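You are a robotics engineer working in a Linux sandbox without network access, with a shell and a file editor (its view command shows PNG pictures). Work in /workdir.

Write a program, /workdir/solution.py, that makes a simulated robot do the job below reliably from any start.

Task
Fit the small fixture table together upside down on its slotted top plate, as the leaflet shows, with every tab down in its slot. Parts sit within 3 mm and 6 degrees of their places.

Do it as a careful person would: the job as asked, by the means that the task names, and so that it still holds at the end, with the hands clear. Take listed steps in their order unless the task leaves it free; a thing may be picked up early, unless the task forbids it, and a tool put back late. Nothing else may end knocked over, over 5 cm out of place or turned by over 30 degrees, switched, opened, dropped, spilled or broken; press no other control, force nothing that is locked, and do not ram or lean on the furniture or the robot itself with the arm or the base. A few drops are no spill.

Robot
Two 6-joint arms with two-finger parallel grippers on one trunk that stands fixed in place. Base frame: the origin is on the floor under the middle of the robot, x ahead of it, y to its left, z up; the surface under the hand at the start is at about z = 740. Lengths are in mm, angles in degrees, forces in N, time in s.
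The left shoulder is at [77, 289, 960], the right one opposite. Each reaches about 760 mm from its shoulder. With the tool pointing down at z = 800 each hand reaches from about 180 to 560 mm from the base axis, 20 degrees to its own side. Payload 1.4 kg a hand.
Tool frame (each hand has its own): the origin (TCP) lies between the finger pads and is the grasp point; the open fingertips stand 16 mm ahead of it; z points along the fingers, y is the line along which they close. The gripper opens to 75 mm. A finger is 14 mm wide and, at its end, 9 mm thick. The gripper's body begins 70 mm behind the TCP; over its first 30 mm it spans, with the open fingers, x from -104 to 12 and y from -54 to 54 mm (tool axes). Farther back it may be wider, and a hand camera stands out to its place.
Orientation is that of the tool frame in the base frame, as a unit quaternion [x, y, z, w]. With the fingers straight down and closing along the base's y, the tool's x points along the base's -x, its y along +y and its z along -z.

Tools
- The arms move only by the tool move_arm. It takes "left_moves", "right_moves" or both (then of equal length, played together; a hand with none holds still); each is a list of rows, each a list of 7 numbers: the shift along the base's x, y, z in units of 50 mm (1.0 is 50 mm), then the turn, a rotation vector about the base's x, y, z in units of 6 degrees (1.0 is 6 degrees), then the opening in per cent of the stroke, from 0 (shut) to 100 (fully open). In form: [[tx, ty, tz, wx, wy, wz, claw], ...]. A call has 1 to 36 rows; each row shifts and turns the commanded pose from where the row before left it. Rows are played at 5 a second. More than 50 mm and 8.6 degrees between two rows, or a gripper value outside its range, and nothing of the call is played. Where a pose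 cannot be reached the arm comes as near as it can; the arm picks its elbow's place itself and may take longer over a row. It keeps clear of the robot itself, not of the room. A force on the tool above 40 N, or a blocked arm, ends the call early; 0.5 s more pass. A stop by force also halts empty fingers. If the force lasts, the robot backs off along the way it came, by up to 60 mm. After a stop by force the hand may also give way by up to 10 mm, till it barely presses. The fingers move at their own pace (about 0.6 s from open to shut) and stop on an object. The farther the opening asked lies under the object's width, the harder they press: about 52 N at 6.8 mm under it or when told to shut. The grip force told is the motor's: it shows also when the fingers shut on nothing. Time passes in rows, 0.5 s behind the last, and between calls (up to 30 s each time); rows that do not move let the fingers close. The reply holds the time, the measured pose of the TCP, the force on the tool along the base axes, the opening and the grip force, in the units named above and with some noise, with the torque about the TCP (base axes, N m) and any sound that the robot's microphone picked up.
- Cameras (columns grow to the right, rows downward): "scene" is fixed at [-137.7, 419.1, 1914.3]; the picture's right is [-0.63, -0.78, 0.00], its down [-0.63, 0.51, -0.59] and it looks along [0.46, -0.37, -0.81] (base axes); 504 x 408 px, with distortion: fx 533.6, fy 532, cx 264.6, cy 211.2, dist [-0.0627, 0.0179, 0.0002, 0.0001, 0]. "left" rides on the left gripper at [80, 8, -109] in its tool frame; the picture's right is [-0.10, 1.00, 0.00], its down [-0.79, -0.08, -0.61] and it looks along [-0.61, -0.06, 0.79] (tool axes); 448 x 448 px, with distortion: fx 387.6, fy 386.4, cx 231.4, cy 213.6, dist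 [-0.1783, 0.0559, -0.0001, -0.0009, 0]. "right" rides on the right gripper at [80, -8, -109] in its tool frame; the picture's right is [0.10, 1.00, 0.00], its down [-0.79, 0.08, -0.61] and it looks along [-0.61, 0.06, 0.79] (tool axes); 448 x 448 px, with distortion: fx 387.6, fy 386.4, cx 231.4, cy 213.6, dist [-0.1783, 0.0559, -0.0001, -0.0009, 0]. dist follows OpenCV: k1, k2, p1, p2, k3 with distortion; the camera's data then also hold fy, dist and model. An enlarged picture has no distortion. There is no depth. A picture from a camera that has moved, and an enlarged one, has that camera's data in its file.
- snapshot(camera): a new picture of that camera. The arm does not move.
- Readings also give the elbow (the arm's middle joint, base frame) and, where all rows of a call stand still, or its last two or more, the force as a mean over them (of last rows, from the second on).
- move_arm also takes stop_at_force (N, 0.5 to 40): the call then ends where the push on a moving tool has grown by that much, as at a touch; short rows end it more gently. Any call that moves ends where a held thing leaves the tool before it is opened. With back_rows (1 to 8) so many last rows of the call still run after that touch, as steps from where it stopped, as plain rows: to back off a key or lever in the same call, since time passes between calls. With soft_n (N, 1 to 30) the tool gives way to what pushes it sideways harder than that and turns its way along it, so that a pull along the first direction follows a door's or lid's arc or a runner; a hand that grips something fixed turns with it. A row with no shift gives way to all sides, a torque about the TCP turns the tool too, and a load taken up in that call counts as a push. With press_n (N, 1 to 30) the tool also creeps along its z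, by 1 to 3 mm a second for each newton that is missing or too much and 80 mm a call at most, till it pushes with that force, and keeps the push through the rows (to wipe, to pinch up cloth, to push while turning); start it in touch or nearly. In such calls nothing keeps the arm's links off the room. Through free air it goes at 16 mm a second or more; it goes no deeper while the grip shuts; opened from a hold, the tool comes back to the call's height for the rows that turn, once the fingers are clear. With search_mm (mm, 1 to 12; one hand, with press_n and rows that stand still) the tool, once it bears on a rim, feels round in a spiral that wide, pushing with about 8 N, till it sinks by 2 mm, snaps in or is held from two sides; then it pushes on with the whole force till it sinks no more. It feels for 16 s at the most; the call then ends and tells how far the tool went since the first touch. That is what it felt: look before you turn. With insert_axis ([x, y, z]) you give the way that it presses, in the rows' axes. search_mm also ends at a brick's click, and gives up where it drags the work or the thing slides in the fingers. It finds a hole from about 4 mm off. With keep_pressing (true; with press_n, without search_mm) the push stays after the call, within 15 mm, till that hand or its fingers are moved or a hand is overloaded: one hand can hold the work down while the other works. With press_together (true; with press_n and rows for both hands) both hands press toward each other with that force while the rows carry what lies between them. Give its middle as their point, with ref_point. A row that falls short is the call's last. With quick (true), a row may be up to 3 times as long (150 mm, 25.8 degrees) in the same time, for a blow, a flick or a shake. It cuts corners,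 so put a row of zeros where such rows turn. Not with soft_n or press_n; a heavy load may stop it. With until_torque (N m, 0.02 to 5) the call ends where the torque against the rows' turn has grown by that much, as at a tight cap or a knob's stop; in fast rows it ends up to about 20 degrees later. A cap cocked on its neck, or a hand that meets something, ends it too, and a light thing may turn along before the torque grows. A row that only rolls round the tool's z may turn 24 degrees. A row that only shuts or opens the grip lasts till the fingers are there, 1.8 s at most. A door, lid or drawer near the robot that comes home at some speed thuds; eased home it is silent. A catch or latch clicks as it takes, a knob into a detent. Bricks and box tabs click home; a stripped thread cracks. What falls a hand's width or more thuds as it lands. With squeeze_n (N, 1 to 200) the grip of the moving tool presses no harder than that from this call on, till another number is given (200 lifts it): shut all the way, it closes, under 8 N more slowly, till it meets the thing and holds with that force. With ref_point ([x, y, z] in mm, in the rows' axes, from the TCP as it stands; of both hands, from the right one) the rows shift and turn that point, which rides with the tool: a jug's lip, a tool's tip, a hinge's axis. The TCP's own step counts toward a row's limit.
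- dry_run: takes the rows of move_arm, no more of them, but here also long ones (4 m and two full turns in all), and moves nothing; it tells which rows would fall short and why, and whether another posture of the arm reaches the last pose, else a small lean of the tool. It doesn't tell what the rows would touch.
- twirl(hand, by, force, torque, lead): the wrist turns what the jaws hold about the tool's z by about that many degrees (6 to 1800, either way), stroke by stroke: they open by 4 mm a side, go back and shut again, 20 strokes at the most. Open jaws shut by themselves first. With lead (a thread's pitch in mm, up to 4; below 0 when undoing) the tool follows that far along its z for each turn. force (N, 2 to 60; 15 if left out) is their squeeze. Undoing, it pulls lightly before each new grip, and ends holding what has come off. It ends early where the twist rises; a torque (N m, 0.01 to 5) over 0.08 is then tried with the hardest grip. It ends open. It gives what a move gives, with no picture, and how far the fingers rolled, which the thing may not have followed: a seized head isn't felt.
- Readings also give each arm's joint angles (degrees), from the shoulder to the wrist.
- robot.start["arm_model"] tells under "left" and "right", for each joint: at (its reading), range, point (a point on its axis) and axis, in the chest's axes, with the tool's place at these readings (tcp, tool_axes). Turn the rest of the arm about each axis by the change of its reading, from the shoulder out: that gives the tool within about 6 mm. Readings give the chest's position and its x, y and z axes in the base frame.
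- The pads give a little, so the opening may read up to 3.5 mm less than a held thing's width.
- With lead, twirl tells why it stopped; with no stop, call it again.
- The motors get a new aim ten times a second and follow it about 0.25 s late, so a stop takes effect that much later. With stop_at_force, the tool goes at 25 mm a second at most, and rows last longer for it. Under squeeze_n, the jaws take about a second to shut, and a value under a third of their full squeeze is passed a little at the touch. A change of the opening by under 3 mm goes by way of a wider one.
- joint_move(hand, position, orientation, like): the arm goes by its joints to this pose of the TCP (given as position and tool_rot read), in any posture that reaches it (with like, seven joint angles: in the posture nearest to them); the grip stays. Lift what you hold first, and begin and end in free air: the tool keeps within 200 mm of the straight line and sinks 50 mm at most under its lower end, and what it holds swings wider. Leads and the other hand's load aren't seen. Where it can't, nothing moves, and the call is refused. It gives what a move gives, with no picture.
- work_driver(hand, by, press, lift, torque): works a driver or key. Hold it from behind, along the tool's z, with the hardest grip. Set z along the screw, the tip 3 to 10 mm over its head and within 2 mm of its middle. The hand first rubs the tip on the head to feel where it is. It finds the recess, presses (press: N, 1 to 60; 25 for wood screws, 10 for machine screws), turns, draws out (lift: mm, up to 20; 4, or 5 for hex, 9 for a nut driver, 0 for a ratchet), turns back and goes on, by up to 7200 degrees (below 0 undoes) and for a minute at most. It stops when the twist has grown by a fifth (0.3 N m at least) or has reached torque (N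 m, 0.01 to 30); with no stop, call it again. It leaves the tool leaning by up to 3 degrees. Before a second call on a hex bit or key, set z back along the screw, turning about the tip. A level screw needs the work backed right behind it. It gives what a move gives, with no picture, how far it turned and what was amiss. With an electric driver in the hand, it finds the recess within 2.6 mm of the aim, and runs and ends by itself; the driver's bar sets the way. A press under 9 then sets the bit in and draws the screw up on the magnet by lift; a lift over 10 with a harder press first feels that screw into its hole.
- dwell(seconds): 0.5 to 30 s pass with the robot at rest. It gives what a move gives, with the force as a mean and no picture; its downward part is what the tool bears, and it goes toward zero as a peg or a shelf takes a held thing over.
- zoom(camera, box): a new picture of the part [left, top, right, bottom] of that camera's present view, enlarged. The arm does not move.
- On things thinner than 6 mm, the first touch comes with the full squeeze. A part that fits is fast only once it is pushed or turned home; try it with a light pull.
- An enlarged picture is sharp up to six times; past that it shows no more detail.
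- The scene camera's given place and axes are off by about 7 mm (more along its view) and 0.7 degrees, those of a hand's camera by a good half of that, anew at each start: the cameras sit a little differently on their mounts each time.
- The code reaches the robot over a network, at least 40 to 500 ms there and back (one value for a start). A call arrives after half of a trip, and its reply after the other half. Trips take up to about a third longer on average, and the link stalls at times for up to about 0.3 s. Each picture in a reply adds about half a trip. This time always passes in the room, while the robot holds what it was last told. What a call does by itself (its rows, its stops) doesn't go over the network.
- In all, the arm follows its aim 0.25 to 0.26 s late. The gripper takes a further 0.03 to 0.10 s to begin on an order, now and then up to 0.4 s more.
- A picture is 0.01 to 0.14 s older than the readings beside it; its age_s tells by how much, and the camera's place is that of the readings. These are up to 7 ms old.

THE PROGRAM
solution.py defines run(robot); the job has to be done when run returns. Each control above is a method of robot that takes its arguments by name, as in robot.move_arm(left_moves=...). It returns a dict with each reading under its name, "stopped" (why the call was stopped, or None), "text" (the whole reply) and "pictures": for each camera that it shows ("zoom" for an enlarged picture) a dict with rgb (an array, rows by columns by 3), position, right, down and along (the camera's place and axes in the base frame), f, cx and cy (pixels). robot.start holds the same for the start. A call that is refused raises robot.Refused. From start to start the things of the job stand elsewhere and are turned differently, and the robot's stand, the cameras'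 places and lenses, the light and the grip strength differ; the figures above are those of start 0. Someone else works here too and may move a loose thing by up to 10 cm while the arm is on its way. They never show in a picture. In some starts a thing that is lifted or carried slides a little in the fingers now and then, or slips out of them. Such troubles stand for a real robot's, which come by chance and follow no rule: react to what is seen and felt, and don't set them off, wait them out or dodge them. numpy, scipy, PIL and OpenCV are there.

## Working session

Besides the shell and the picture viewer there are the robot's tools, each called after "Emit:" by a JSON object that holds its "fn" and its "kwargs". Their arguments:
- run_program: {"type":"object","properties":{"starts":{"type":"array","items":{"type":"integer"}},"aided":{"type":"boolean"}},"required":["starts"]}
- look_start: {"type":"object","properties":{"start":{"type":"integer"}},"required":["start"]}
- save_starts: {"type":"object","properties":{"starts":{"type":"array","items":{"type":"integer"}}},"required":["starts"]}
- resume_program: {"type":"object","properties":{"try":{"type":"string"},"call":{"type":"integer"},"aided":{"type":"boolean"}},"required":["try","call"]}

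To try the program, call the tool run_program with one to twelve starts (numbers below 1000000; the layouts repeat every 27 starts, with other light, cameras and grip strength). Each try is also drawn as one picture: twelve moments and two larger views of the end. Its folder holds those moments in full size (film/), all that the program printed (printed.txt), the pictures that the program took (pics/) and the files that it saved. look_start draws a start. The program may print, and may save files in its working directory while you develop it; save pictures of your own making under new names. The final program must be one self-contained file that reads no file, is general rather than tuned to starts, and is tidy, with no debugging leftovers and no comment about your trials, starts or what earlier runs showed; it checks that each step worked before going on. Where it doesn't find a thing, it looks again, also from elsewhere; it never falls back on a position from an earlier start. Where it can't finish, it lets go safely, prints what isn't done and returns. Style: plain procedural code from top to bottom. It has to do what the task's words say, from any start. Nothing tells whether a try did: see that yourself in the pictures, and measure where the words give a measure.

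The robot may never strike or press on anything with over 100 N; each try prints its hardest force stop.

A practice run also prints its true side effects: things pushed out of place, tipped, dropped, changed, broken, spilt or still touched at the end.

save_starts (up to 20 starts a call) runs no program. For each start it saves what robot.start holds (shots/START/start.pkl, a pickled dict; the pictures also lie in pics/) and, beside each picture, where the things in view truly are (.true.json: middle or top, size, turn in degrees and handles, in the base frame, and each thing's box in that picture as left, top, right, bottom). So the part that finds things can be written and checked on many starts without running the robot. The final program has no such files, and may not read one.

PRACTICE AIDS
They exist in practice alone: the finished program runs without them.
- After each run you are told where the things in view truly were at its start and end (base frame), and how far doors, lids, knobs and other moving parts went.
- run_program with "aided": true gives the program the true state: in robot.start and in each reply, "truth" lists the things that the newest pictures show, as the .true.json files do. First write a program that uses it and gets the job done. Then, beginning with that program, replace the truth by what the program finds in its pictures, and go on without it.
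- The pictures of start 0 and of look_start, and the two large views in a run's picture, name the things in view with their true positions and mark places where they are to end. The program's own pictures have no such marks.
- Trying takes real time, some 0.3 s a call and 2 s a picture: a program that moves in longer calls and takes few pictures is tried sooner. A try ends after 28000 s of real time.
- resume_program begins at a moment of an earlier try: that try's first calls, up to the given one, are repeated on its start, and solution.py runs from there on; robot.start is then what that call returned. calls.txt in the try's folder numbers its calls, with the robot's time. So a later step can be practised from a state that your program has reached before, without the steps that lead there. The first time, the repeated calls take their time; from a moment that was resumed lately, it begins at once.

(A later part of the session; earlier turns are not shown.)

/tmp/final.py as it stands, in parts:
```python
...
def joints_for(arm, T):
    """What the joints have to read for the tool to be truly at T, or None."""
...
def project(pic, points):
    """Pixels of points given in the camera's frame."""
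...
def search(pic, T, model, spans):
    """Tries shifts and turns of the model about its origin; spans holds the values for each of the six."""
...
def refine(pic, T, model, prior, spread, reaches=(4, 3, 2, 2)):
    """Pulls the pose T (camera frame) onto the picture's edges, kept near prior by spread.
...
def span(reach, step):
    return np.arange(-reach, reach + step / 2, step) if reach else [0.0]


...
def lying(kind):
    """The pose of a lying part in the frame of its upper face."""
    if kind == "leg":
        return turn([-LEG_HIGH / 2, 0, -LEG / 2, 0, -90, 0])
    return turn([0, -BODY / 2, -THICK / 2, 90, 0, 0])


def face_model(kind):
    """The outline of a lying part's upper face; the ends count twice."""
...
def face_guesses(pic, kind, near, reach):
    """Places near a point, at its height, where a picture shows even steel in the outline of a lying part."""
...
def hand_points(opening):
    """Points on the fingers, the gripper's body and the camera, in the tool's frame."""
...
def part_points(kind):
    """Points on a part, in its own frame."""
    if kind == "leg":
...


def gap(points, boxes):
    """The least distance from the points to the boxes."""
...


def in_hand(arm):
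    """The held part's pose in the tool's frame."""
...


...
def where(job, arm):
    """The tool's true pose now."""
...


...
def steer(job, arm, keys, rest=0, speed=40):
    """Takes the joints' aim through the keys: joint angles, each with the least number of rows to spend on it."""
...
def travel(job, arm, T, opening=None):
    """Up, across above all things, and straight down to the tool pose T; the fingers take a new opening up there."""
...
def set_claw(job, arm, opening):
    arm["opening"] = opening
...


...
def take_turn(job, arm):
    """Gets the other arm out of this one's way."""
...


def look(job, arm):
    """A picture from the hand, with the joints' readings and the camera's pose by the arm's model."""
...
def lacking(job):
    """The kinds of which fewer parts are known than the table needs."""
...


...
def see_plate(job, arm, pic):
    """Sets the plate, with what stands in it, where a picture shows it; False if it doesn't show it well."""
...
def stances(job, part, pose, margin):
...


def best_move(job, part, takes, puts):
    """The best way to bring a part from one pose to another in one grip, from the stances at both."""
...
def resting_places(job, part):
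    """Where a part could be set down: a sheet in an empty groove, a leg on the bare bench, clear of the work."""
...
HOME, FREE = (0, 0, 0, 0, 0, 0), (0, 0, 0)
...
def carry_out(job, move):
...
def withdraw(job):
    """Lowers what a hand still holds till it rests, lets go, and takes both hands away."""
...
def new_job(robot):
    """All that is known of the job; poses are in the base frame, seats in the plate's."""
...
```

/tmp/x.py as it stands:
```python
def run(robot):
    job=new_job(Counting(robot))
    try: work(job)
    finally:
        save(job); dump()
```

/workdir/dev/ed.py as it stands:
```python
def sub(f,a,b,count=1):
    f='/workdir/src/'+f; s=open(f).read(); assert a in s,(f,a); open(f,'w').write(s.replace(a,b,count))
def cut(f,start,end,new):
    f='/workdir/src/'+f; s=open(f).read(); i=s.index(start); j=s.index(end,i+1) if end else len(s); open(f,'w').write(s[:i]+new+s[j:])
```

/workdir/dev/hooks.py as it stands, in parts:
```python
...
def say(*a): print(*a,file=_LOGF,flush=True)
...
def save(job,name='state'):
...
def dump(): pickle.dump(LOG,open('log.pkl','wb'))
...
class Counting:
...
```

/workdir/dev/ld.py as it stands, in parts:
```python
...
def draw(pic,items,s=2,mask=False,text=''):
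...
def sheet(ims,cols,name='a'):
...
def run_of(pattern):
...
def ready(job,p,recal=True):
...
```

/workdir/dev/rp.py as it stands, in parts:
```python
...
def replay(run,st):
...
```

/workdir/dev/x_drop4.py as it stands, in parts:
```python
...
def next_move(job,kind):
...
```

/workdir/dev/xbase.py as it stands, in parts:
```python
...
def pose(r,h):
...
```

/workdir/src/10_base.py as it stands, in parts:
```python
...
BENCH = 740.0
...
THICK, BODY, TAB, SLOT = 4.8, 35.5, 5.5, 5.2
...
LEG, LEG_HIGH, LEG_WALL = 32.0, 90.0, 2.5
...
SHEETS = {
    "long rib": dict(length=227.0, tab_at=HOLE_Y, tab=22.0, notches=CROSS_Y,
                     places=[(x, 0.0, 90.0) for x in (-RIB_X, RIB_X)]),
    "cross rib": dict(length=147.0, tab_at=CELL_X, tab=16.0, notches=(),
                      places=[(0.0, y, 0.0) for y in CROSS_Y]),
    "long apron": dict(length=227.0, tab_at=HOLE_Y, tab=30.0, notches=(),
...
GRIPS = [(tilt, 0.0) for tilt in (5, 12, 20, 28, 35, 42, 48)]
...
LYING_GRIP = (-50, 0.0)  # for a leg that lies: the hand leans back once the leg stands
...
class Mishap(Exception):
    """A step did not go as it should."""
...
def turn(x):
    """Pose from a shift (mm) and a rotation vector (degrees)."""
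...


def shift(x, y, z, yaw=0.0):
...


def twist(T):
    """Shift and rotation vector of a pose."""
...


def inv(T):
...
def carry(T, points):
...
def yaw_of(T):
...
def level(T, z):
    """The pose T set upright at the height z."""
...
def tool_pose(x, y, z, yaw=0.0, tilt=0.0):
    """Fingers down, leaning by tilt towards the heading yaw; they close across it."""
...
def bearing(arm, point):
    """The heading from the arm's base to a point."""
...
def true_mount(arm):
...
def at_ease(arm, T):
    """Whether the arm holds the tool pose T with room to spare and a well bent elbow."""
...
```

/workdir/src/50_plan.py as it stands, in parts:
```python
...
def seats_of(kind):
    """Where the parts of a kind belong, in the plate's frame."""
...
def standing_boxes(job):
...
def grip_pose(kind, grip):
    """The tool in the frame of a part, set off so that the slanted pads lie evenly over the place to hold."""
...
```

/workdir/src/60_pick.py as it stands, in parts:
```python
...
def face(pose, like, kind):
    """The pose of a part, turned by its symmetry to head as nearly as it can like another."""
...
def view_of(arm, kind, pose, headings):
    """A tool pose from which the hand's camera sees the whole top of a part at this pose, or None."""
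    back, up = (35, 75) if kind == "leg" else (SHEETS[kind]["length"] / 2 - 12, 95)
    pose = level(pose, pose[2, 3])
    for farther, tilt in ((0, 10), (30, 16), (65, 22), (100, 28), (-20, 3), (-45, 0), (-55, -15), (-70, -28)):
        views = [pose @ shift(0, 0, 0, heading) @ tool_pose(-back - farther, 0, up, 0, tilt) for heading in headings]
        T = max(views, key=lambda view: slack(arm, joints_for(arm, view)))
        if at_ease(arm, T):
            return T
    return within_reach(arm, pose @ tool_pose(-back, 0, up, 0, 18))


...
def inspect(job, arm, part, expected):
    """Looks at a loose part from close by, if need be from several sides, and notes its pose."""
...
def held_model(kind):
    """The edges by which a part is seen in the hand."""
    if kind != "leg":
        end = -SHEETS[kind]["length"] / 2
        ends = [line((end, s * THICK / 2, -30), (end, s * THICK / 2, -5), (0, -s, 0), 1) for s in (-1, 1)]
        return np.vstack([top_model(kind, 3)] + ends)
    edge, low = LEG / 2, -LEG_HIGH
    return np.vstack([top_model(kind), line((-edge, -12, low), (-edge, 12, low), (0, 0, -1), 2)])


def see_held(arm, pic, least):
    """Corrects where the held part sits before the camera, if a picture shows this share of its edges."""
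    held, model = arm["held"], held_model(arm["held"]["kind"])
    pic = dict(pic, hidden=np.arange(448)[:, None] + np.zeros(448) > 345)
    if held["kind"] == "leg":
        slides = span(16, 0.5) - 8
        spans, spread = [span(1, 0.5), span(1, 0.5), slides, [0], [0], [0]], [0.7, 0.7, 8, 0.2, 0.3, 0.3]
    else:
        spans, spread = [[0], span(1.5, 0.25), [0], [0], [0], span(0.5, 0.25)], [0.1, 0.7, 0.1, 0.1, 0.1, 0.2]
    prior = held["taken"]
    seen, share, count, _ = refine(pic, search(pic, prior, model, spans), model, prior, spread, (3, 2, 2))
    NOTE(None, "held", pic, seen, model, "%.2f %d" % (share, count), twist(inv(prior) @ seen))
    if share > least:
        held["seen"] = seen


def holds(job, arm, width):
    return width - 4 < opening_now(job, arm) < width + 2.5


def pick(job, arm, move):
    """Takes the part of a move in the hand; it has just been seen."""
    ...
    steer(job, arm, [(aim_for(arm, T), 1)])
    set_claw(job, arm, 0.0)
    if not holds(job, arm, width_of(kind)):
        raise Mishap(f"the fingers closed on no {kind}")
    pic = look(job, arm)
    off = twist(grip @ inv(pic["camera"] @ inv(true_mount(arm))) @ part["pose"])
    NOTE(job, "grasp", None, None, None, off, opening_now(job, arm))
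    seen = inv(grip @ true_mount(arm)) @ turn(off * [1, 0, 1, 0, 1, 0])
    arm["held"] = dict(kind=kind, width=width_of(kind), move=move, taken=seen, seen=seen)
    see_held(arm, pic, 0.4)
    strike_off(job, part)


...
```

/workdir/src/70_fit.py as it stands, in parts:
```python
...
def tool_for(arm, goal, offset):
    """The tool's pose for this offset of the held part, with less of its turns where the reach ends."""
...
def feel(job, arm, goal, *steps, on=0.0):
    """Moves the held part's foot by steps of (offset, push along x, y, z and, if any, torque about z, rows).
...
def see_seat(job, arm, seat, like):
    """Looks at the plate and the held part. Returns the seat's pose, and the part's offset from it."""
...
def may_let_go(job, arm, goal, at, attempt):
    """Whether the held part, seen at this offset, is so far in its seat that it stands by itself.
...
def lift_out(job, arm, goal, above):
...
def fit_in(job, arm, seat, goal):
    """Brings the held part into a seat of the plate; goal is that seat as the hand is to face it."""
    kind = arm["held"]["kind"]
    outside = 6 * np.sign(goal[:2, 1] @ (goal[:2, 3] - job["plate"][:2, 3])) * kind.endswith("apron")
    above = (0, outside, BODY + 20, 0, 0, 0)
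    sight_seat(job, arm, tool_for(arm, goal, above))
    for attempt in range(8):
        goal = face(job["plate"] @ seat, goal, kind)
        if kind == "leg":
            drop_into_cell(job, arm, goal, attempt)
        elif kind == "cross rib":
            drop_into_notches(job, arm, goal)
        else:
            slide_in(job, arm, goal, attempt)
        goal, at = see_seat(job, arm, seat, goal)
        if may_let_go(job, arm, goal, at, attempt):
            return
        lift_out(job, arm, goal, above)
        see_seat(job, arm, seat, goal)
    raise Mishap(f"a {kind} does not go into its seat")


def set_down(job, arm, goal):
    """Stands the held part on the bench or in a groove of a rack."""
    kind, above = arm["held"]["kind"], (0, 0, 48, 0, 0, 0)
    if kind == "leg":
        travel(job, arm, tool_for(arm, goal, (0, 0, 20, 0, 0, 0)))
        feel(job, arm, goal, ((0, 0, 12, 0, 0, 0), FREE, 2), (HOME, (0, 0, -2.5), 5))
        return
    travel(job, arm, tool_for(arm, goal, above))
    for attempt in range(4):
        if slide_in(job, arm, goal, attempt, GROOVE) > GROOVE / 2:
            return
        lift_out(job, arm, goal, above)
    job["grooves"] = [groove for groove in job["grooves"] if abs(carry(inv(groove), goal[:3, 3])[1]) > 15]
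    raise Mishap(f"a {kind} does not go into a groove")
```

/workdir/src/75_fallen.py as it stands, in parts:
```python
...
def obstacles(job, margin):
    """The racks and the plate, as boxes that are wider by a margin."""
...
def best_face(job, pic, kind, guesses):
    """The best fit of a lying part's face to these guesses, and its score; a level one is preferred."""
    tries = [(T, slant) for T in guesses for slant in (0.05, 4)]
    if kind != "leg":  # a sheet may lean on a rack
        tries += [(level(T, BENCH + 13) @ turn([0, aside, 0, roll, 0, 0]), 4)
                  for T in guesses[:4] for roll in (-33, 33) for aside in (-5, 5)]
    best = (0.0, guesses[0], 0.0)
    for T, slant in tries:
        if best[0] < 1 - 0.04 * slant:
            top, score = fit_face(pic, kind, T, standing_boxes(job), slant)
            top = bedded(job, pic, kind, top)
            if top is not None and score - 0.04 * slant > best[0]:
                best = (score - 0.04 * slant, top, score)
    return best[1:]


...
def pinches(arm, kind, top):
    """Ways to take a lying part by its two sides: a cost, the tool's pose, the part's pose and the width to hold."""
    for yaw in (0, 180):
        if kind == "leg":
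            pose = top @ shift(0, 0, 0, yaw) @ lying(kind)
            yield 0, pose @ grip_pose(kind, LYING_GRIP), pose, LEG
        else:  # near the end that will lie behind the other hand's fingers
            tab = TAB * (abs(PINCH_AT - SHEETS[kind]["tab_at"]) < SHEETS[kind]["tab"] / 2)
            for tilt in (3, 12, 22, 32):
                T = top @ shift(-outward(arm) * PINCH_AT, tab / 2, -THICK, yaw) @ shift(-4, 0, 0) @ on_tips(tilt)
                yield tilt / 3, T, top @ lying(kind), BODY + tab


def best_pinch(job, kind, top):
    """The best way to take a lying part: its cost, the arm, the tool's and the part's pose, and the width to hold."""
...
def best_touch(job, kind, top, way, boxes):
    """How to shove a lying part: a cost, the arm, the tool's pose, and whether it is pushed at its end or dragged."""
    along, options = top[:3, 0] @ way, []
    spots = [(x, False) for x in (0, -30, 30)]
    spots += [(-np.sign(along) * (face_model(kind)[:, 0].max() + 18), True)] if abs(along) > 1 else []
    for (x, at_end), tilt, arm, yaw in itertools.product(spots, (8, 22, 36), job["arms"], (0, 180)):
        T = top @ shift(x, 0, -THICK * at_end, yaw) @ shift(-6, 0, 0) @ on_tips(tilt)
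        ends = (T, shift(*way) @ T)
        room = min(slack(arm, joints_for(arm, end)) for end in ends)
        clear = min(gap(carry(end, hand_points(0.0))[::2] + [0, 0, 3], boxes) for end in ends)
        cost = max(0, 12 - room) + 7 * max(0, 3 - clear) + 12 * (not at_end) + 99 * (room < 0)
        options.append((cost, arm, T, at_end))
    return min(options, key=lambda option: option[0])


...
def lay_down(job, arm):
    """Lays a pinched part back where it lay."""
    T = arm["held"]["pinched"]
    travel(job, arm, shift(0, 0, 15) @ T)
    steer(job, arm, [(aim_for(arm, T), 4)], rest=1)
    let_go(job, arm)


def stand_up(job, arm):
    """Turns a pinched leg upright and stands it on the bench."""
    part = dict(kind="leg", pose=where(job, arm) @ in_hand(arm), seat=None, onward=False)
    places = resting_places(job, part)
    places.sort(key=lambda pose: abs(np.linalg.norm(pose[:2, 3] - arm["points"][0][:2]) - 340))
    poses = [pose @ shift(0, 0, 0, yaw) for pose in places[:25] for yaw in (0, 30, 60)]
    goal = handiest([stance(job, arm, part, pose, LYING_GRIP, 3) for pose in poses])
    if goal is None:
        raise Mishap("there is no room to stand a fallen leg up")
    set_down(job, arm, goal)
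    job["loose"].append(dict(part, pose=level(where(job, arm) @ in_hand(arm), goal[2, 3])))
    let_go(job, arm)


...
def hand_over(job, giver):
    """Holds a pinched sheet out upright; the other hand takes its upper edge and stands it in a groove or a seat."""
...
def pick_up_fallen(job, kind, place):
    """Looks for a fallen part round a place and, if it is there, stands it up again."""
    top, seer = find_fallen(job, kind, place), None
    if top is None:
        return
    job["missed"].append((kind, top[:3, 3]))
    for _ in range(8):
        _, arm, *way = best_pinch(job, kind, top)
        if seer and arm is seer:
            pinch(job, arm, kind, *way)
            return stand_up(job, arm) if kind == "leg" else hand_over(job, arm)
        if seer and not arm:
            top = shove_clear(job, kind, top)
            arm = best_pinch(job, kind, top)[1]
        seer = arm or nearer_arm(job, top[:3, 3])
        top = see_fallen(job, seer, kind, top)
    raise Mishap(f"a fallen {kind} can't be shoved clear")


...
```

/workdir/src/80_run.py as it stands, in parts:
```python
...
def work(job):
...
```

View /workdir/view/a.png

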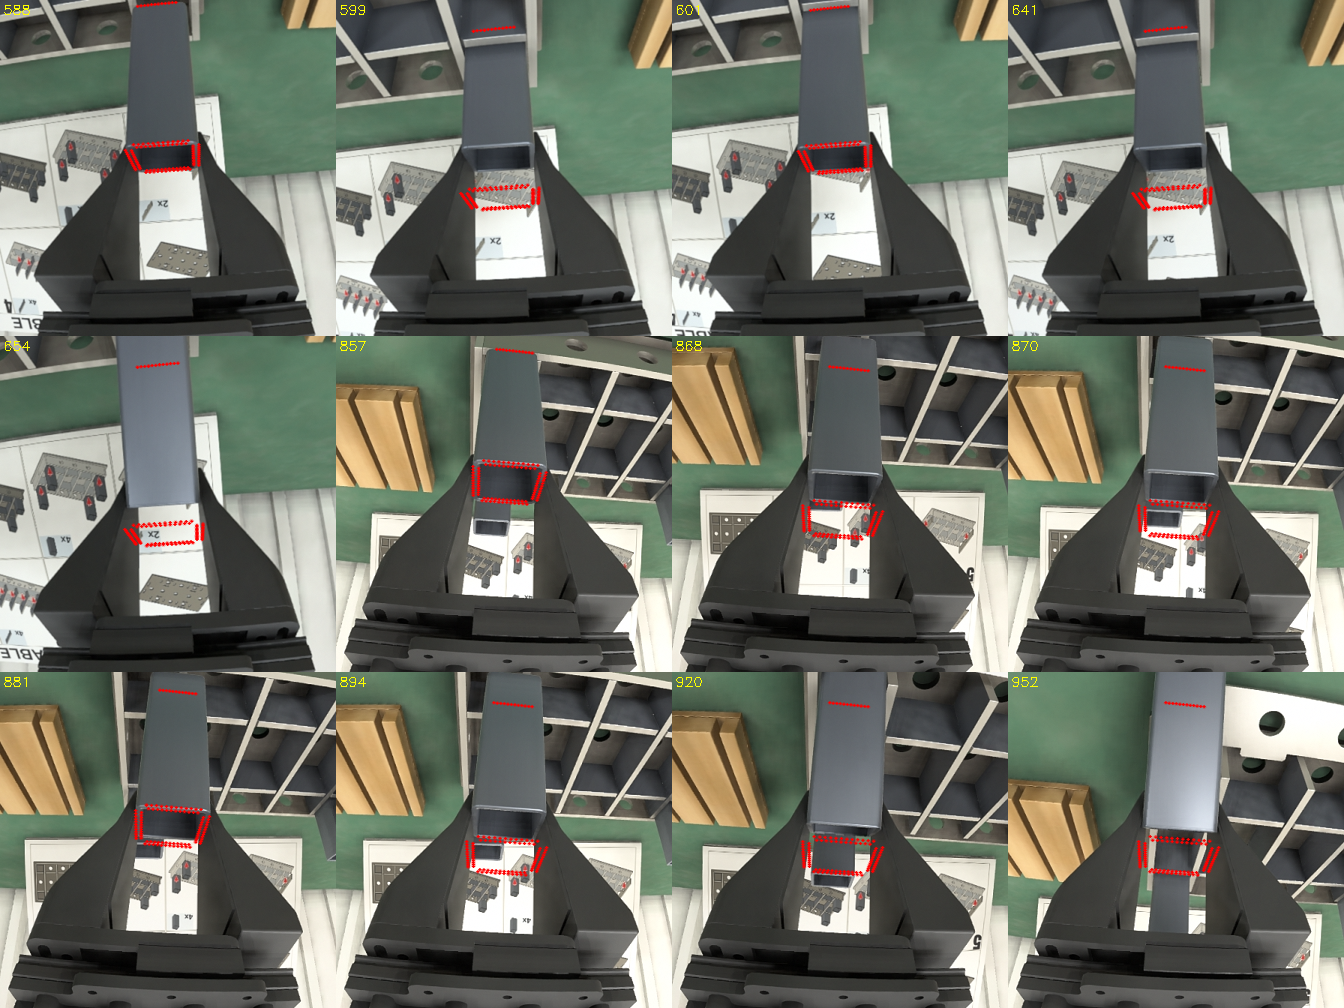

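```bash
cd /workdir; grep -n "NOTE" src/60_pick.py | cut -c1-220; cat > /tmp/e5.py <<'EOF'
exec(open('dev/ed.py').read())
cut('60_pick.py','def see_held','def holds','''def fit_held(pic, kind, prior):
    """The share of a held part's edges that a picture shows near this pose before the camera, and their pose."""
    pic, model = dict(pic, hidden=np.arange(448)[:, None] + np.zeros(448) > 345), held_model(kind)
    if kind == "leg":
        spans, spread = [span(1, 0.5), span(1, 0.5), span(5, 0.5), [0], [0], [0]], [1.2, 0.7, 5, 0.2, 0.5, 0.3]
    else:
        spans, spread = [[0], span(1.5, 0.25), [0], [0], [0], span(0.5, 0.25)], [0.1, 0.7, 0.1, 0.1, 0.1, 0.2]
    seen, share, _, _ = refine(pic, search(pic, prior, model, spans), model, prior, spread, (3, 2, 2))
    return share, seen


def see_held(arm, pic, least):
    """Corrects where the held part sits before the camera; False if a picture shows less than this share of it."""
    held = arm["held"]
    share, seen = fit_held(pic, held["kind"], held["taken"])
    best = share
    if held["kind"] == "leg":  # it may have slid down, and then turned between the fingertips
        tips = carry(inv(true_mount(arm) @ held["taken"]), [-3, 0, 10])
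        for slide, pitch in [(0, 0)] + list(itertools.product((8, 15, 22), (0, -5, 5, -10, 10, -16, 16))):
            doubt = 0.05 * (slide > 0) + 0.06 * (pitch != 0) + abs(pitch) / 200
            if best < 0.85 - doubt:
                prior = held["taken"] @ turn([*tips, 0, pitch, 0]) @ shift(*(-tips - [0, 0, slide]))
                fit = fit_held(pic, "leg", prior)
                if fit[0] - doubt > best:
                    best, (share, seen) = fit[0] - doubt, fit
    NOTE(None, "held", pic, seen, held_model(held["kind"]), "%.2f" % share, twist(inv(held["taken"]) @ seen))
    if share > least:
        held["seen"] = seen
    return share > least


''')
sub('60_pick.py','[(0, 0)] + list(itertools.product((8, 15, 22), (0, -5, 5, -10, 10, -16, 16)))','itertools.product((8, 15, 22), (0, -5, 5, -10, 10, -16, 16))')
sub('60_pick.py','0.05 * (slide > 0) + 0.06','0.05 + 0.06')
EOF
python3 /tmp/e5.py
cat > /tmp/t.py <<'EOF'
exec(open('dev/rp.py').read())
job,get=replay('061_start276',276)
job['loose']=[]; job['fitted']=[dict(kind=k,seat=s) for k in SHEETS for s in seats_of(k)]
ims=[]; last=[]
def NOTE(j,tag,pic,T,m,*a):
    if tag=='held': last[:]=[T,*a]
for c0,cs,tilts in ((586,(588,599,641,654,656),GRIPS),(855,(857,868,870,881,894,920,952),GRIPS)):
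    arm,p=get(c0,32); T=p['camera']@inv(true_mount(arm)); tilt=np.degrees(np.arccos(-T[2,2])); g=min(tilts,key=lambda g:abs(g[0]-tilt))
    seen=inv(grip_pose('leg',g)@true_mount(arm)); arm['held']=dict(kind='leg',width=32,taken=seen,seen=seen)
    see_held(arm,p,0.4); print(last[1:]); arm['held']['taken']=arm['held']['seen']
    for c in cs:
        arm,p=get(c,32); t=time.time(); see_held(arm,p,0.5)
        print(c,last[1],last[2].round(1),'%.1fs'%(time.time()-t))
        ims.append(draw(p,[(project(p,carry(last[0],held_model('leg')[:,:3])),(0,0,255))],0.75,text=str(c)))
    arm['held']=None
sheet(ims,4)
EOF
cat > /tmp/t2.py <<'EOF'
exec(open('dev/ld.py').read())
last=[]
def NOTE(j,tag,pic,T,m,*a):
    if tag=='held': last[:]=[T,*a]
for d in sorted(glob.glob('runs/060*'))+sorted(glob.glob('runs/055*'))[:6]+glob.glob('runs/044_start135'):
    job,L=run_of(d[5:]); out=[]
    for i,p in enumerate(L):
        if p.get('held') and p['held']['kind']=='leg' and p['held'].get('move'):
            arm,q=ready(job,p,False); arm['held']=dict(p['held']); see_held(arm,q,0.5); v=last[2]
            out.append(last[1][2:]+('(#%d %s)'%(i,v[[0,2,4]].round()) if abs(v[2])>4.5 or abs(v[4])>2 else ''))
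    print(d[5:],' '.join(out),flush=True)
EOF
python3 /tmp/t2.py > /tmp/t2.log 2>&1 & python3 /tmp/t.py; wait; cat /tmp/t2.log; cat /tmp/rp.log
```

```text
39:        NOTE(job, "seat", pic, seen, model, "%.2f %d" % (share, count), twist(inv(T) @ pic["camera"] @ seen))
58:    NOTE(job, "inspect", pic, inv(pic["camera"]) @ (fit if share > 0.5 else pose), top_model(kind), kind, "%.2f" % share, twist(inv(expected) @ face(pose, expected, kind)), twist(inv(pose) @ (fit if share > 0.5 else p
105:    NOTE(None, "held", pic, seen, model, "%.2f %d" % (share, count), twist(inv(prior) @ seen))
123:        NOTE(job, "there", pic, inv(pic["camera"]) @ (part["pose"] if fit is None else fit), top_model(kind), "%.2f" % share, None if fit is None else twist(inv(part["pose"]) @ fit))
127:    NOTE(job, "above", None, None, None, step_between(T, where(job, arm)))
131:        NOTE(job, "above2", None, None, None, step_between(T, where(job, arm)))
141:    NOTE(job, "grasp", None, None, None, off, opening_now(job, arm))
['0.74', array([ 3.64, -0.25, -0.46,  0.06, -0.53,  0.11])]
588 0.68 [ -0.4   0.1 -20.3   0.1   4.2  -0.1] 0.4s
599 0.65 [ -0.5   0.1 -20.1   0.    5.2  -0.1] 0.4s
641 0.64 [ -0.2   0.1 -19.9   0.    5.7  -0.1] 0.4s
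654 0.25 [ 0.5 -0.1  4.4 -0.   0.3  0.1] 0.5s
656 0.49 [  3.7  -0.3 -15.9   0.1  16.6   0.1] 0.4s
['0.80', array([ 1.24,  0.22,  2.2 ,  0.02, -0.74, -0.07])]
857 0.75 [ -2.9   0.4 -21.3  -0.    0.    0.1] 0.4s
868 0.70 [ -0.6   0.2 -20.1  -0.1   9.2   0.1] 0.5s
870 0.67 [  0.1   0.2 -21.   -0.1  10.2   0.1] 0.4s
881 0.77 [ -0.6   0.3 -20.   -0.    9.2   0.1] 0.5s
894 0.60 [  1.2   0.2 -19.8  -0.    0.5  -0. ] 0.4s
920 0.39 [  1.6   0.8 -11.8  -0.    0.4  -0. ] 0.4s
952 0.28 [-1.   1.8 -2.7  0.  -0.4 -0.1] 0.5s
060_start256 66 61 74 59 91 81 64 63
060_start263 72 62 66 56 75 72 66 67
060_start264 76 74 76 74 66 68 53 74 69
060_start265 75 80 73 66 63 74 63 67 61
055_start190 75 78 74 66 56 81 57 70 79
055_start193 72 62 85 79 81 64 81 56
055_start195 79 80 77 71 65 66 67 64 67
055_start196 75 66 77 65 70 75 78 70 73
055_start197 82 72 69 76 65 67 75 71
055_start202 68 57 71 52 67 59 79 64
044_start135 76(#100 [ 1. -6.  1.]) 66(#101 [ 0. -6. -0.]) 69 60 76 85 84 79 83 79 83 77 80 77 72 85 75 81 63
```

View /workdir/view/a.png

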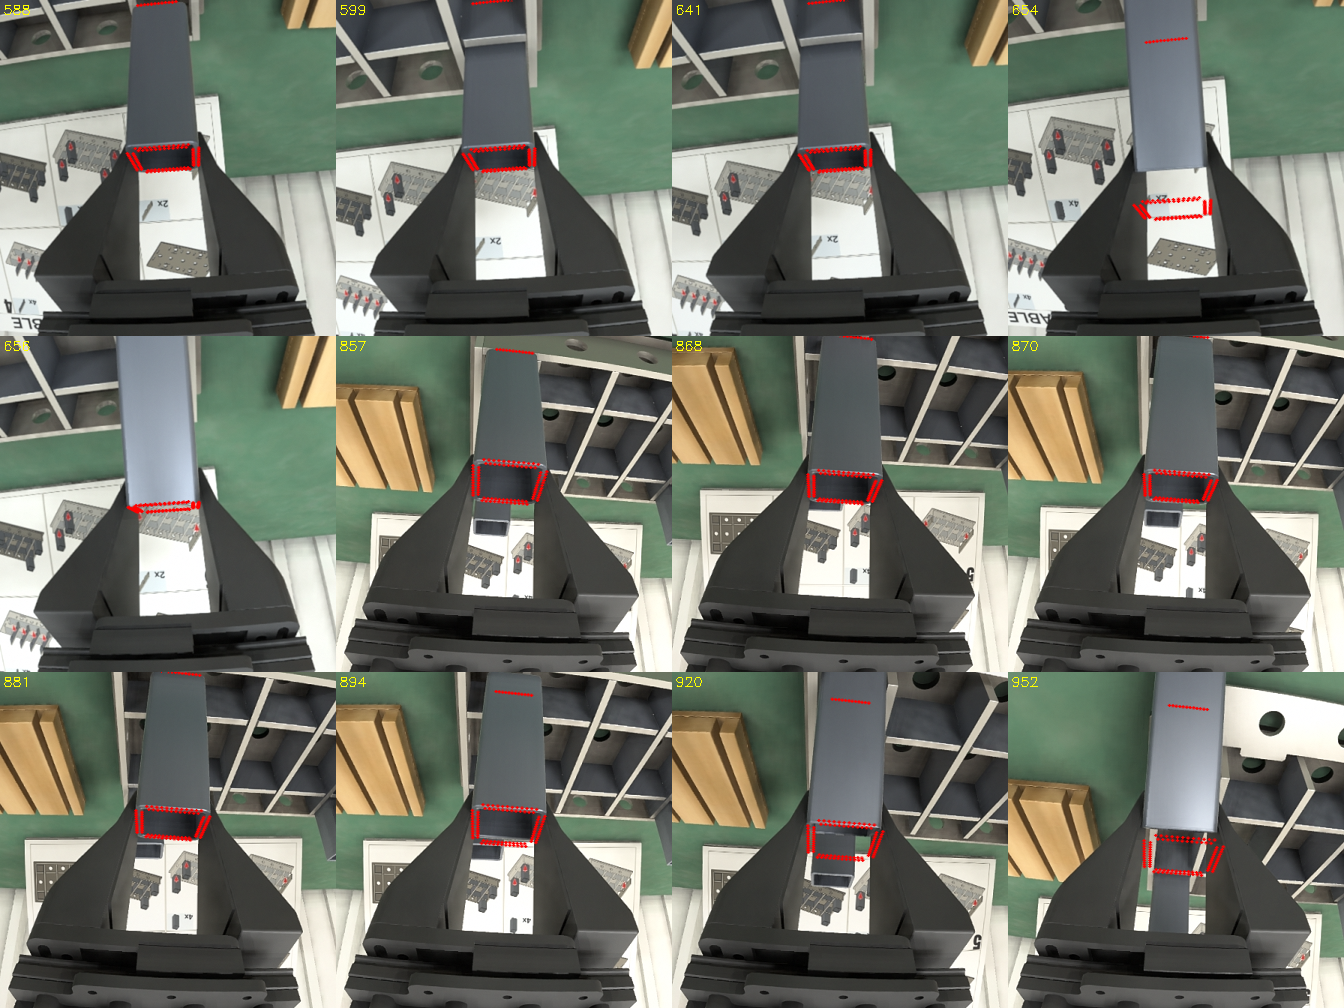

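```bash
cd /workdir; cat > /tmp/e6.py <<'EOF'
exec(open('dev/ed.py').read())
sub('60_pick.py','doubt = 0.05 + 0.06 * (pitch != 0) + abs(pitch) / 200','doubt = 0.06 + abs(pitch) / 200')
sub('60_pick.py','''"""Corrects where the held part sits before the camera; False if a picture shows less than this share of it."""''','''"""Corrects where the held part sits before the camera, if a picture shows this share of its edges."""''')
sub('60_pick.py','''        held["seen"] = seen
    return share > least
''','''        held["seen"] = seen
    held["shares"].append(share)


def has_swung(arm):
    """Whether a held leg no longer shows as it did when it was taken, as when it has swung round in the fingers."""
    shares = arm["held"]["shares"]
    return arm["held"]["kind"] == "leg" and shares[-1] < min(0.45, 0.6 * shares[0])
''')
sub('60_pick.py','move=move, taken=seen, seen=seen)','move=move, taken=seen, seen=seen, shares=[])')
sub('70_fit.py','''        if may_let_go(job, arm, goal, at, attempt):
            return
        lift_out(job, arm, goal, above)
        see_seat(job, arm, seat, goal)
''','''        if not has_swung(arm) and may_let_go(job, arm, goal, at, attempt):
            return
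        lift_out(job, arm, goal, above)
        see_seat(job, arm, seat, goal)
        if has_swung(arm):
            break
''')
sub('70_fit.py','''    above = (0, outside, BODY + 20, 0, 0, 0)
''','''    above = (0, outside, BODY + (29 if kind == "leg" else 20), 0, 0, 0)
''')
sub('70_fit.py','''        travel(job, arm, tool_for(arm, goal, (0, 0, 20, 0, 0, 0)))
        feel(''','''        travel(job, arm, tool_for(arm, goal, (0, 0, 28, 0, 0, 0)))
        if arm["held"]["move"]:
            see_held(arm, look(job, arm), 0.5)
        feel(''')
F='75_fallen.py'
sub(F,'''            yield 0, pose @ grip_pose(kind, LYING_GRIP), pose, LEG
''','''            yield 50 * (top[2, 2] < 0.995), pose @ grip_pose(kind, LYING_GRIP), pose, LEG
            for tilt in (5, 20, 35):  # by its middle, to lay it somewhere else
                yield 25 + tilt / 5, top @ shift(0, 0, 0, yaw) @ tool_pose(0.3 * tilt - 8, 0, -9, 0, tilt), pose, LEG
''')
sub(F,'''True)] if abs(along) > 1 else []''','''True)] * int(kind != "leg" and abs(along) > 1)''')
sub(F,'''def stand_up(job, arm):''','''def lay_aside(job, arm):
    """Lays a leg that is held by its middle where it can be taken by an end. Returns the pose of its upper face."""
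    held = in_hand(arm) @ inv(lying("leg"))
    boxes = obstacles(job, 0) + standing_boxes(job)
    spots = sorted(job["bare"], key=lambda spot: abs(np.linalg.norm(spot - arm["points"][0][:2]) - 380)
                   - 3 * min(gap([(*spot, BENCH)], boxes), 110))
    for spot, heading in itertools.product(spots[:25], (0, 180, 35, 215, -35, 145)):
        top = shift(*spot, BENCH + LEG, bearing(arm, spot) + heading)
        T = top @ inv(held)
        clear = gap(np.vstack([carry(T, hand_points(LEG + 14)), carry(top @ lying("leg"), part_points("leg"))]), boxes)
        if clear > 12 and at_ease(arm, T) and best_pinch(job, "leg", top)[0] < 15:
            arm["held"]["pinched"] = T
            job["missed"].append(("leg", top[:3, 3]))
            lay_down(job, arm)
            return top
    raise Mishap("there is no room to lay a fallen leg down")


def stand_up(job, arm):''')
sub(F,'''    """Lays a pinched part back where it lay."""
    T = arm["held"]["pinched"]
    travel(job, arm, shift(0, 0, 15) @ T)''','''    """Lays a pinched part down, with the tool at the pose noted for that."""
    T = arm["held"]["pinched"]
    travel(job, arm, shift(0, 0, 25) @ T)''')
sub(F,'''            return stand_up(job, arm) if kind == "leg" else hand_over(job, arm)
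        if seer and not arm:
''','''            if kind != "leg":
                return hand_over(job, arm)
            if np.linalg.norm(in_hand(arm)[:3, 3]) < 30:  # by its end
                return stand_up(job, arm)
            top = lay_aside(job, arm)
            arm = best_pinch(job, kind, top)[1]
        elif seer and not arm:
''')
sub(F,'''    if kind != "leg":  # a sheet may lean on a rack
        tries +=''','''    if kind == "leg":  # one end may be up on something
        tries += [(level(T, T[2, 3]) @ turn([0, 0, 0, 0, pitch, 0]), 4)
                  for T in guesses for pitch in (-15, 15, -32, 32)]
    else:  # a sheet may lean on a rack
        tries +=''')
EOF
python3 /tmp/e6.py; sed -n '/^def best_touch/,/^def plan_shove/p' src/75_fallen.py | head -6
cat > /tmp/t.py <<'EOF'
exec(open('dev/rp.py').read())
job,get=replay('061_start268',268); print(job['plate'][:3,3],[(p['kind'],p['pose'][:2,3].round(),round(yaw_of(p['pose']))) for p in job['loose'] if p['kind']=='leg'])
job['fitted']=[dict(kind=k,seat=s) for k in SHEETS for s in seats_of(k)]
leg=min([p for p in job['loose'] if p['kind']=='leg'],key=lambda p:np.linalg.norm(p['pose'][:2,3]-(231,-251)))
for free in range(4):
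    job['fitted']=job['fitted'][:10]+[dict(kind='leg',seat=s) for i,s in enumerate(seats_of('leg')) if i!=free]; job['loose']=[leg]
    m=next_move(job,'leg'); v=view_of(m['arm'],'leg',m['source'],(0,)); print(free,m['arm']['side'],m['grip'],round(m['cost']),m['goal'][:2,3].round(),m['seat'] is not None,v is not None and v[:3,3].round())
for xy in ((222,-289),(222,-250),(222,-330),(222,289),(222,-200),(240,-289)):
  out=[]
  for yaw in (0,15,30,45,60,75):
    part=dict(kind='leg',pose=shift(*xy,830,yaw),seat=None,onward=False); job['loose']=[part]
    try:
        m=next_move(job,'leg'); v=view_of(m['arm'],'leg',m['source'],(0,)); out.append('%s%d%s%s'%(m['arm']['side'][0],m['grip'][0],'*'*(m['seat'] is None),'' if v is not None else ' NOVIEW'))
    except Mishap: out.append('--')
  print(xy,out,flush=True)
EOF
cat > /tmp/t2.py <<'EOF'
exec(open('dev/rp.py').read())
ims=[]
for run,st,cs,place in (('061_start275',275,(456,458),(590,100)),('061_start276',276,(775,777,779,781,783,673,675,677),(490,207))):
    job,get=replay(run,st); job['loose']=[p for p in job['loose'] if p['kind']=='leg' and p['pose'][0,3]<500]; job['fitted']=[dict(kind=k,seat=s) for k in SHEETS for s in seats_of(k)]
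    for c in cs:
        arm,p=get(c,75); see_plate(job,arm,p); t=time.time()
        gs=[g for z in BENCH+32+np.array([3,21,43]) for g in face_guesses(p,'leg',np.r_[place,z],170)]
        top,sc=best_face(job,p,'leg',gs); b=best_pinch(job,'leg',top)
        print(c,'%.2f'%sc,top[:3,3].round(),twist(level(top,0)@inv(top))[3:].round(),'%.0fs'%(time.time()-t),b[0],b[1] and (b[1]['side'],b[2][:3,2].round(2)),flush=True)
        ims.append(draw(p,[(project(p,carry(inv(p['camera'])@top,face_model('leg')[:,:3])),(0,0,255))],0.7,text='%d %.2f'%(c,sc)))
sheet(ims,5)
EOF
python3 /tmp/t2.py > /tmp/t2.log 2>&1 & timeout 200 python3 /tmp/t.py; wait; cat /tmp/t2.log; cat dev/x_drop4.py
```

```text
def best_touch(job, kind, top, way, boxes):
    """How to shove a lying part: a cost, the arm, the tool's pose, and whether it is pushed at its end or dragged."""
    along, options = top[:3, 0] @ way, []
    spots = [(x, False) for x in (0, -30, 30)]
    spots += [(-np.sign(along) * (face_model(kind)[:, 0].max() + 18), True)] * int(kind != "leg" and abs(along) > 1)
    for (x, at_end), tilt, arm, yaw in itertools.product(spots, (8, 22, 36), job["arms"], (0, 180)):
[385.09  63.08 746.  ] [('leg', array([ 319., -113.]), 42), ('leg', array([219.,  48.]), 74), ('leg', array([ 229., -248.]), -7), ('leg', array([ 255., -336.]), 35)]
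0 right (-8, 0.0) 11 [328. -35.] True [ 130. -237.  905.]
1 right (-20, 0.0) 32 [327. 160.] True [ 130. -237.  905.]
2 right (-20, 0.0) 25 [443. -34.] True [ 130. -237.  905.]
3 right (-8, 0.0) 34 [246. -16.] False [ 130. -237.  905.]
(222, -289) ['r-20*', 'r-20*', 'r-8*', 'r-8*', 'r-8*', 'r-20*']
(222, -250) ['r-8*', 'r-20*', 'r12*', 'r-8*', 'l35', 'r-8*']
(222, -330) ['r-20*', 'r-8*', 'r20*', 'r-8*', 'r12*', 'r-20*']
(222, 289) ['l-20', 'l-20', 'l20', 'l-8', 'l-8', 'l-20']
(222, -200) ['r20*', 'r-8*', 'l35', 'l28', 'l20', 'l20']
456 0.88 [596.  67. 773.] [-0. -0.  0.] 2s 32.0 ('left', array([ 0.56, -0.14, -0.82]))
458 0.88 [597.  64. 773.] [-0. -0. -0.] 3s 32.0 ('left', array([ 0.56, -0.14, -0.82]))
775 0.40 [452. 342. 793.] [-0. -0.  0.] 7s 0 ('left', array([ 0.64,  0.03, -0.77]))
777 0.60 [631. 224. 773.] [-0.  0.  0.] 6s inf None
779 0.00 [466. 343. 775.] [0. 0. 0.] 3s inf None
781 0.95 [458. 222. 781.] [ 4. 24.  1.] 7s inf None
783 0.80 [434. 226. 816.] [ 0. -0. -0.] 8s 0 ('left', array([ 0.64, -0.01, -0.77]))
673 0.00 [467. 345. 775.] [0. 0. 0.] 2s inf None
675 0.73 [456. 337. 793.] [-0. -0. -0.] 6s 0 ('left', array([ 0.64,  0.02, -0.77]))
677 0.78 [441. 109. 815.] [0. 0. 0.] 6s 0 ('left', array([ 0.64,  0.01, -0.77]))
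class Done(BaseException): pass
_next_move=next_move; DROPPED=[]
def forced(job):
    rng=np.random.default_rng(int(job['robot'].start['pictures']['scene']['rgb'].sum())%100000)
    parts=[p for p in job['loose'] if p['kind']!='leg']; rng.shuffle(parts); near=rng.random()<0.65
    if near: parts.sort(key=lambda p:gap([p['pose'][:3,3]],[(job['plate'],np.array(PLATE)/2)])+rng.uniform(0,40))
    for part in parts:
        st=stances(job,part,part['pose'],0); move=best_move(job,part,st,st)
        if move['cost']<15 and not move['blockers']: break
    kind=part['kind']; arm=move['arm']; job['move']=move
    take_turn(job,arm); inspect(job,arm,part,move['source']); pick(job,arm,move); goal=part['pose']; s=rng.choice([-1,1])
    if near: s=-np.sign(carry(inv(goal),job['plate'][:3,3])[1]); off=(rng.uniform(-15,15),-s*rng.uniform(8,22),22,12*s,0,rng.uniform(-3,3))
    else: off=(0,-5*s,18,12*s,0,0)
    feel(job,arm,goal,((0,0,24,0,0,0),FREE,4),(off,FREE,5),(off,FREE,2))
    say('FORCED',kind,arm['side'],goal[:2,3].round(),np.round(off),near)
    held,arm['held']=arm['held'],None; set_claw(job,arm,width_of(kind)*1.6+20); q=joints_for(arm,shift(0,0,50)@where(job,arm))
    if q is not None: steer(job,arm,[(q,4)])
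    set_claw(job,arm,0.0); arm['held']=held
    raise Mishap('forced drop')
def next_move(job,kind):
    if not DROPPED: DROPPED.append(1); forced(job)
    if not lacking(job): raise Done
    return _next_move(job,kind) if not any(p['kind']==kind for p in job['loose']) else (_ for _ in ()).throw(Mishap('still lacking'))
_puf=pick_up_fallen
def pick_up_fallen(job,kind,place):
    os.makedirs('states',exist_ok=True); save(job,'states/%d'%NCALL[0]); say('---- call',NCALL[0],'FALLEN',kind,place.round(),'pics',len(LOG)); return _puf(job,kind,place)
def run(robot):
    job=new_job(Counting(robot))
    try: work(job)
    except Done:
        say('DONE',[(p['kind'],p['pose'][:2,3].round()) for p in job['loose']]); withdraw(job); print("lacking",lacking(job))
    finally:
        save(job); dump()
```

View /workdir/view/a.png

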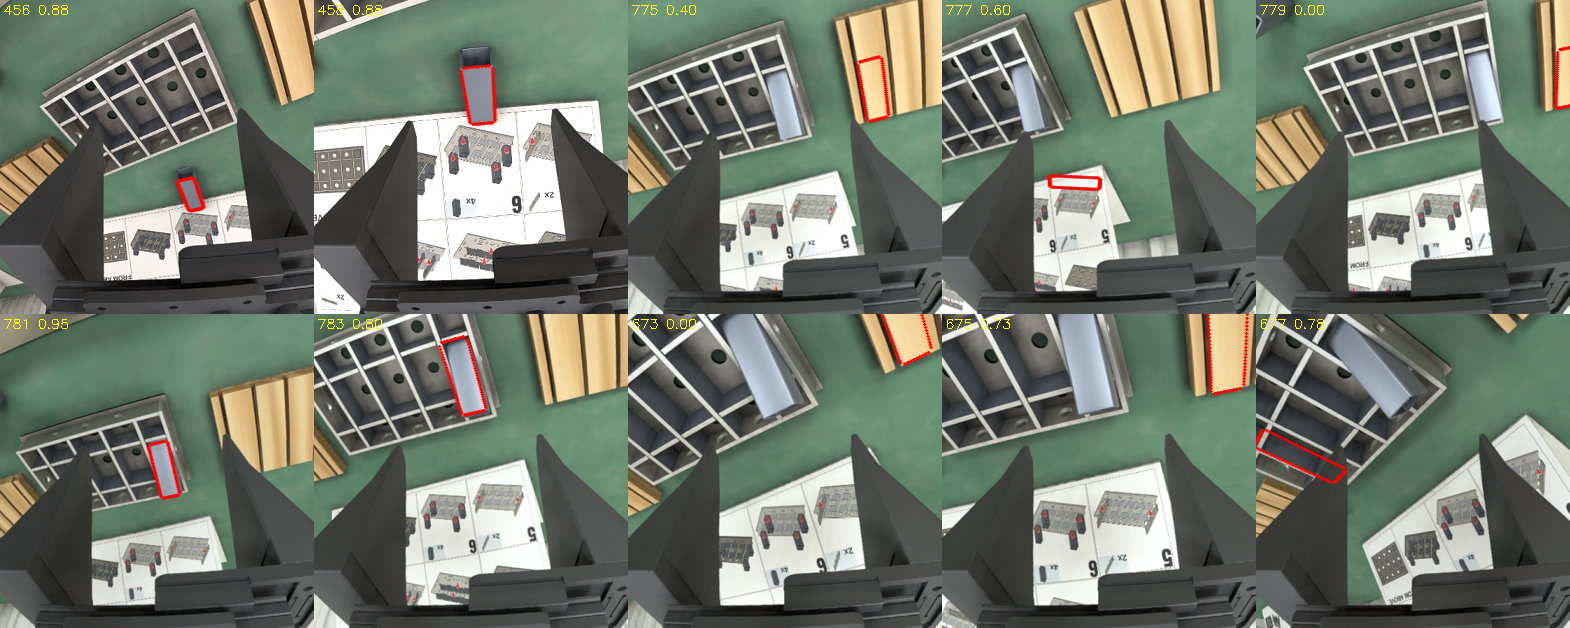

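```bash
cd /workdir; cat > /tmp/e7.py <<'EOF'
exec(open('dev/ed.py').read())
sub('75_fallen.py','''
                  for T in guesses for pitch in (-15, 15, -32, 32)]''',''' for T in guesses for pitch in (-14, 14)]''')
sub('60_pick.py','''        if at_ease(arm, T):
            return T
    return within_reach''','''        if at_ease(arm, T) and np.linalg.norm(T[:2, 3] - arm["points"][0][:2]) > 140:
            return T
    return within_reach''')
EOF
python3 /tmp/e7.py
cat > /tmp/t.py <<'EOF'
exec(open('dev/rp.py').read())
job,get=replay('061_start268',268); arm=job['arms'][1]
for xy,yaws in (((229,-248),(-7,83,-97)),((222,-289),(0,45,-45)),((243,-203),(23,113,-67)),((256,-339),(34,-56))):
  for yaw in yaws:
    pose=shift(*xy,830,yaw); v=view_of(arm,'leg',pose,(0,))
    if v is None: print(xy,yaw,None); continue
    p=dict(job['robot'].start['pictures']['right']); print(xy,yaw,v[:3,3].round(),v[:3,2].round(2),joints_for(arm,v).round(),project(p,carry(inv(v@true_mount(arm)),pose[:3,3])).round())
EOF
python3 /tmp/t.py
cat > dev/x_leg.py <<'EOF'
class Done(BaseException): pass
_next_move=next_move; DROPPED=[]; ASIDE=[]
_pinches=pinches
def pinches(arm,kind,top):
    return [o for o in _pinches(arm,kind,top) if ASIDE or 24<o[0]<40]
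_lay_aside=lay_aside
def lay_aside(job,arm):
    ASIDE.append(1); top=_lay_aside(job,arm); say('ASIDE',top[:3,3].round(),yaw_of(top)); return top
def forced(job):
    legs=sorted([p for p in job['loose'] if p['kind']=='leg'],key=lambda p:min(np.linalg.norm(p['pose'][:2,3]-a['points'][0][:2]) for a in job['arms']))
    part=legs[0]; takes={k:v if k[1][0]<0 else (np.inf,None,[]) for k,v in stances(job,part,part['pose'],0).items()}
    places=sorted(resting_places(job,part),key=lambda T:np.linalg.norm(T[:2,3]-part['pose'][:2,3]-(90,40)))
    moves=[best_move(job,part,takes,stances(job,part,T,3)) for T in places[:8]]; move=min(moves,key=lambda m:m['cost']+99*len(m['blockers']))
    if move['cost']<np.inf and not move['blockers']: carry_out(job,move)
    for part in [p for p in job['loose'] if p['kind']=='leg'][::-1]:
        st=stances(job,part,part['pose'],0); move=best_move(job,part,st,st)
        if move['cost']<15 and not move['blockers']: break
    kind='leg'; arm=move['arm']; job['move']=move
    take_turn(job,arm); inspect(job,arm,part,move['source']); pick(job,arm,move); goal=part['pose']
    off=(0,0,10,0,-27,0)
    feel(job,arm,goal,((0,0,15,0,0,0),FREE,4),(off,FREE,5),(off,FREE,2))
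    say('FORCED',kind,arm['side'],goal[:2,3].round())
    held,arm['held']=arm['held'],None; set_claw(job,arm,70.); q=joints_for(arm,shift(0,0,70)@where(job,arm))
    if q is not None: steer(job,arm,[(q,4)])
    set_claw(job,arm,0.0); arm['held']=held
    raise Mishap('forced drop')
_survey=survey
def survey(job):
    if not DROPPED: _survey(job)
def next_move(job,kind):
    if not DROPPED: DROPPED.append(1); forced(job)
    raise Done
def run(robot):
    job=new_job(Counting(robot))
    try: work(job)
    except Done:
        say('DONE',[(p['kind'],p['pose'][:2,3].round()) for p in job['loose'] if p['kind']=='leg']); withdraw(job); print("lacking",lacking(job))
    finally:
        save(job); dump()
EOF
cp dev/x_leg.py /tmp/x.py; sh dev/mk.sh; python3 dev/final.py /tmp/final.py | grep -v shadow
```

```text
(229, -248) -7 [ 214. -246.  905.] [ 0.05 -0.01 -1.  ] [ 14. -14. 134.  58.  90.  18.] [227. 138.]
(229, -248) 83 [ 225. -283.  905.] [ 0.02  0.17 -0.98] [ 10. -21. 138.  61.  79. -76.] [225. 152.]
(229, -248) -97 [ 231. -233.  905.] [-0.01 -0.05 -1.  ] [ 10. -19. 138.  64.  92. 104.] [227. 138.]
(222, -289) 0 [ 232. -289.  905.] [ 0.  0. -1.] [  2.  -8. 130.  59.  89.  -1.] [231. 101.]
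(222, -289) 45 [ 211. -300.  905.] [ 0.04  0.04 -1.  ] [  8. -18. 137.  60.  87. -41.] [227. 138.]
(222, -289) -45 [ 197. -264.  905.] [ 0.12 -0.12 -0.98] [  9. -27. 141.  61.  97.  50.] [225. 152.]
(243, -203) 23 [ 229. -209.  905.] [ 0.05  0.02 -1.  ] [ 27.  -7. 128.  57.  89.   0.] [227. 138.]
(243, -203) 113 [ 257. -235.  905.] [-0.07  0.16 -0.98] [ 22. -11. 131.  61.  79. -95.] [225. 152.]
(243, -203) -67 [ 229. -171.  905.] [ 0.07 -0.16 -0.98] [ 33. -10. 130.  63.  98.  96.] [225. 152.]
(256, -339) 34 [ 227. -359.  905.] [ 0.14  0.1  -0.98] [-16. -18. 136.  56.  81. -53.] [225. 152.]
(256, -339) -56 [ 236. -310.  905.] [ 0.1  -0.14 -0.98] [ -7. -18. 136.  56.  97.  45.] [225. 152.]
unused top: {'run'}
2267 lines
```

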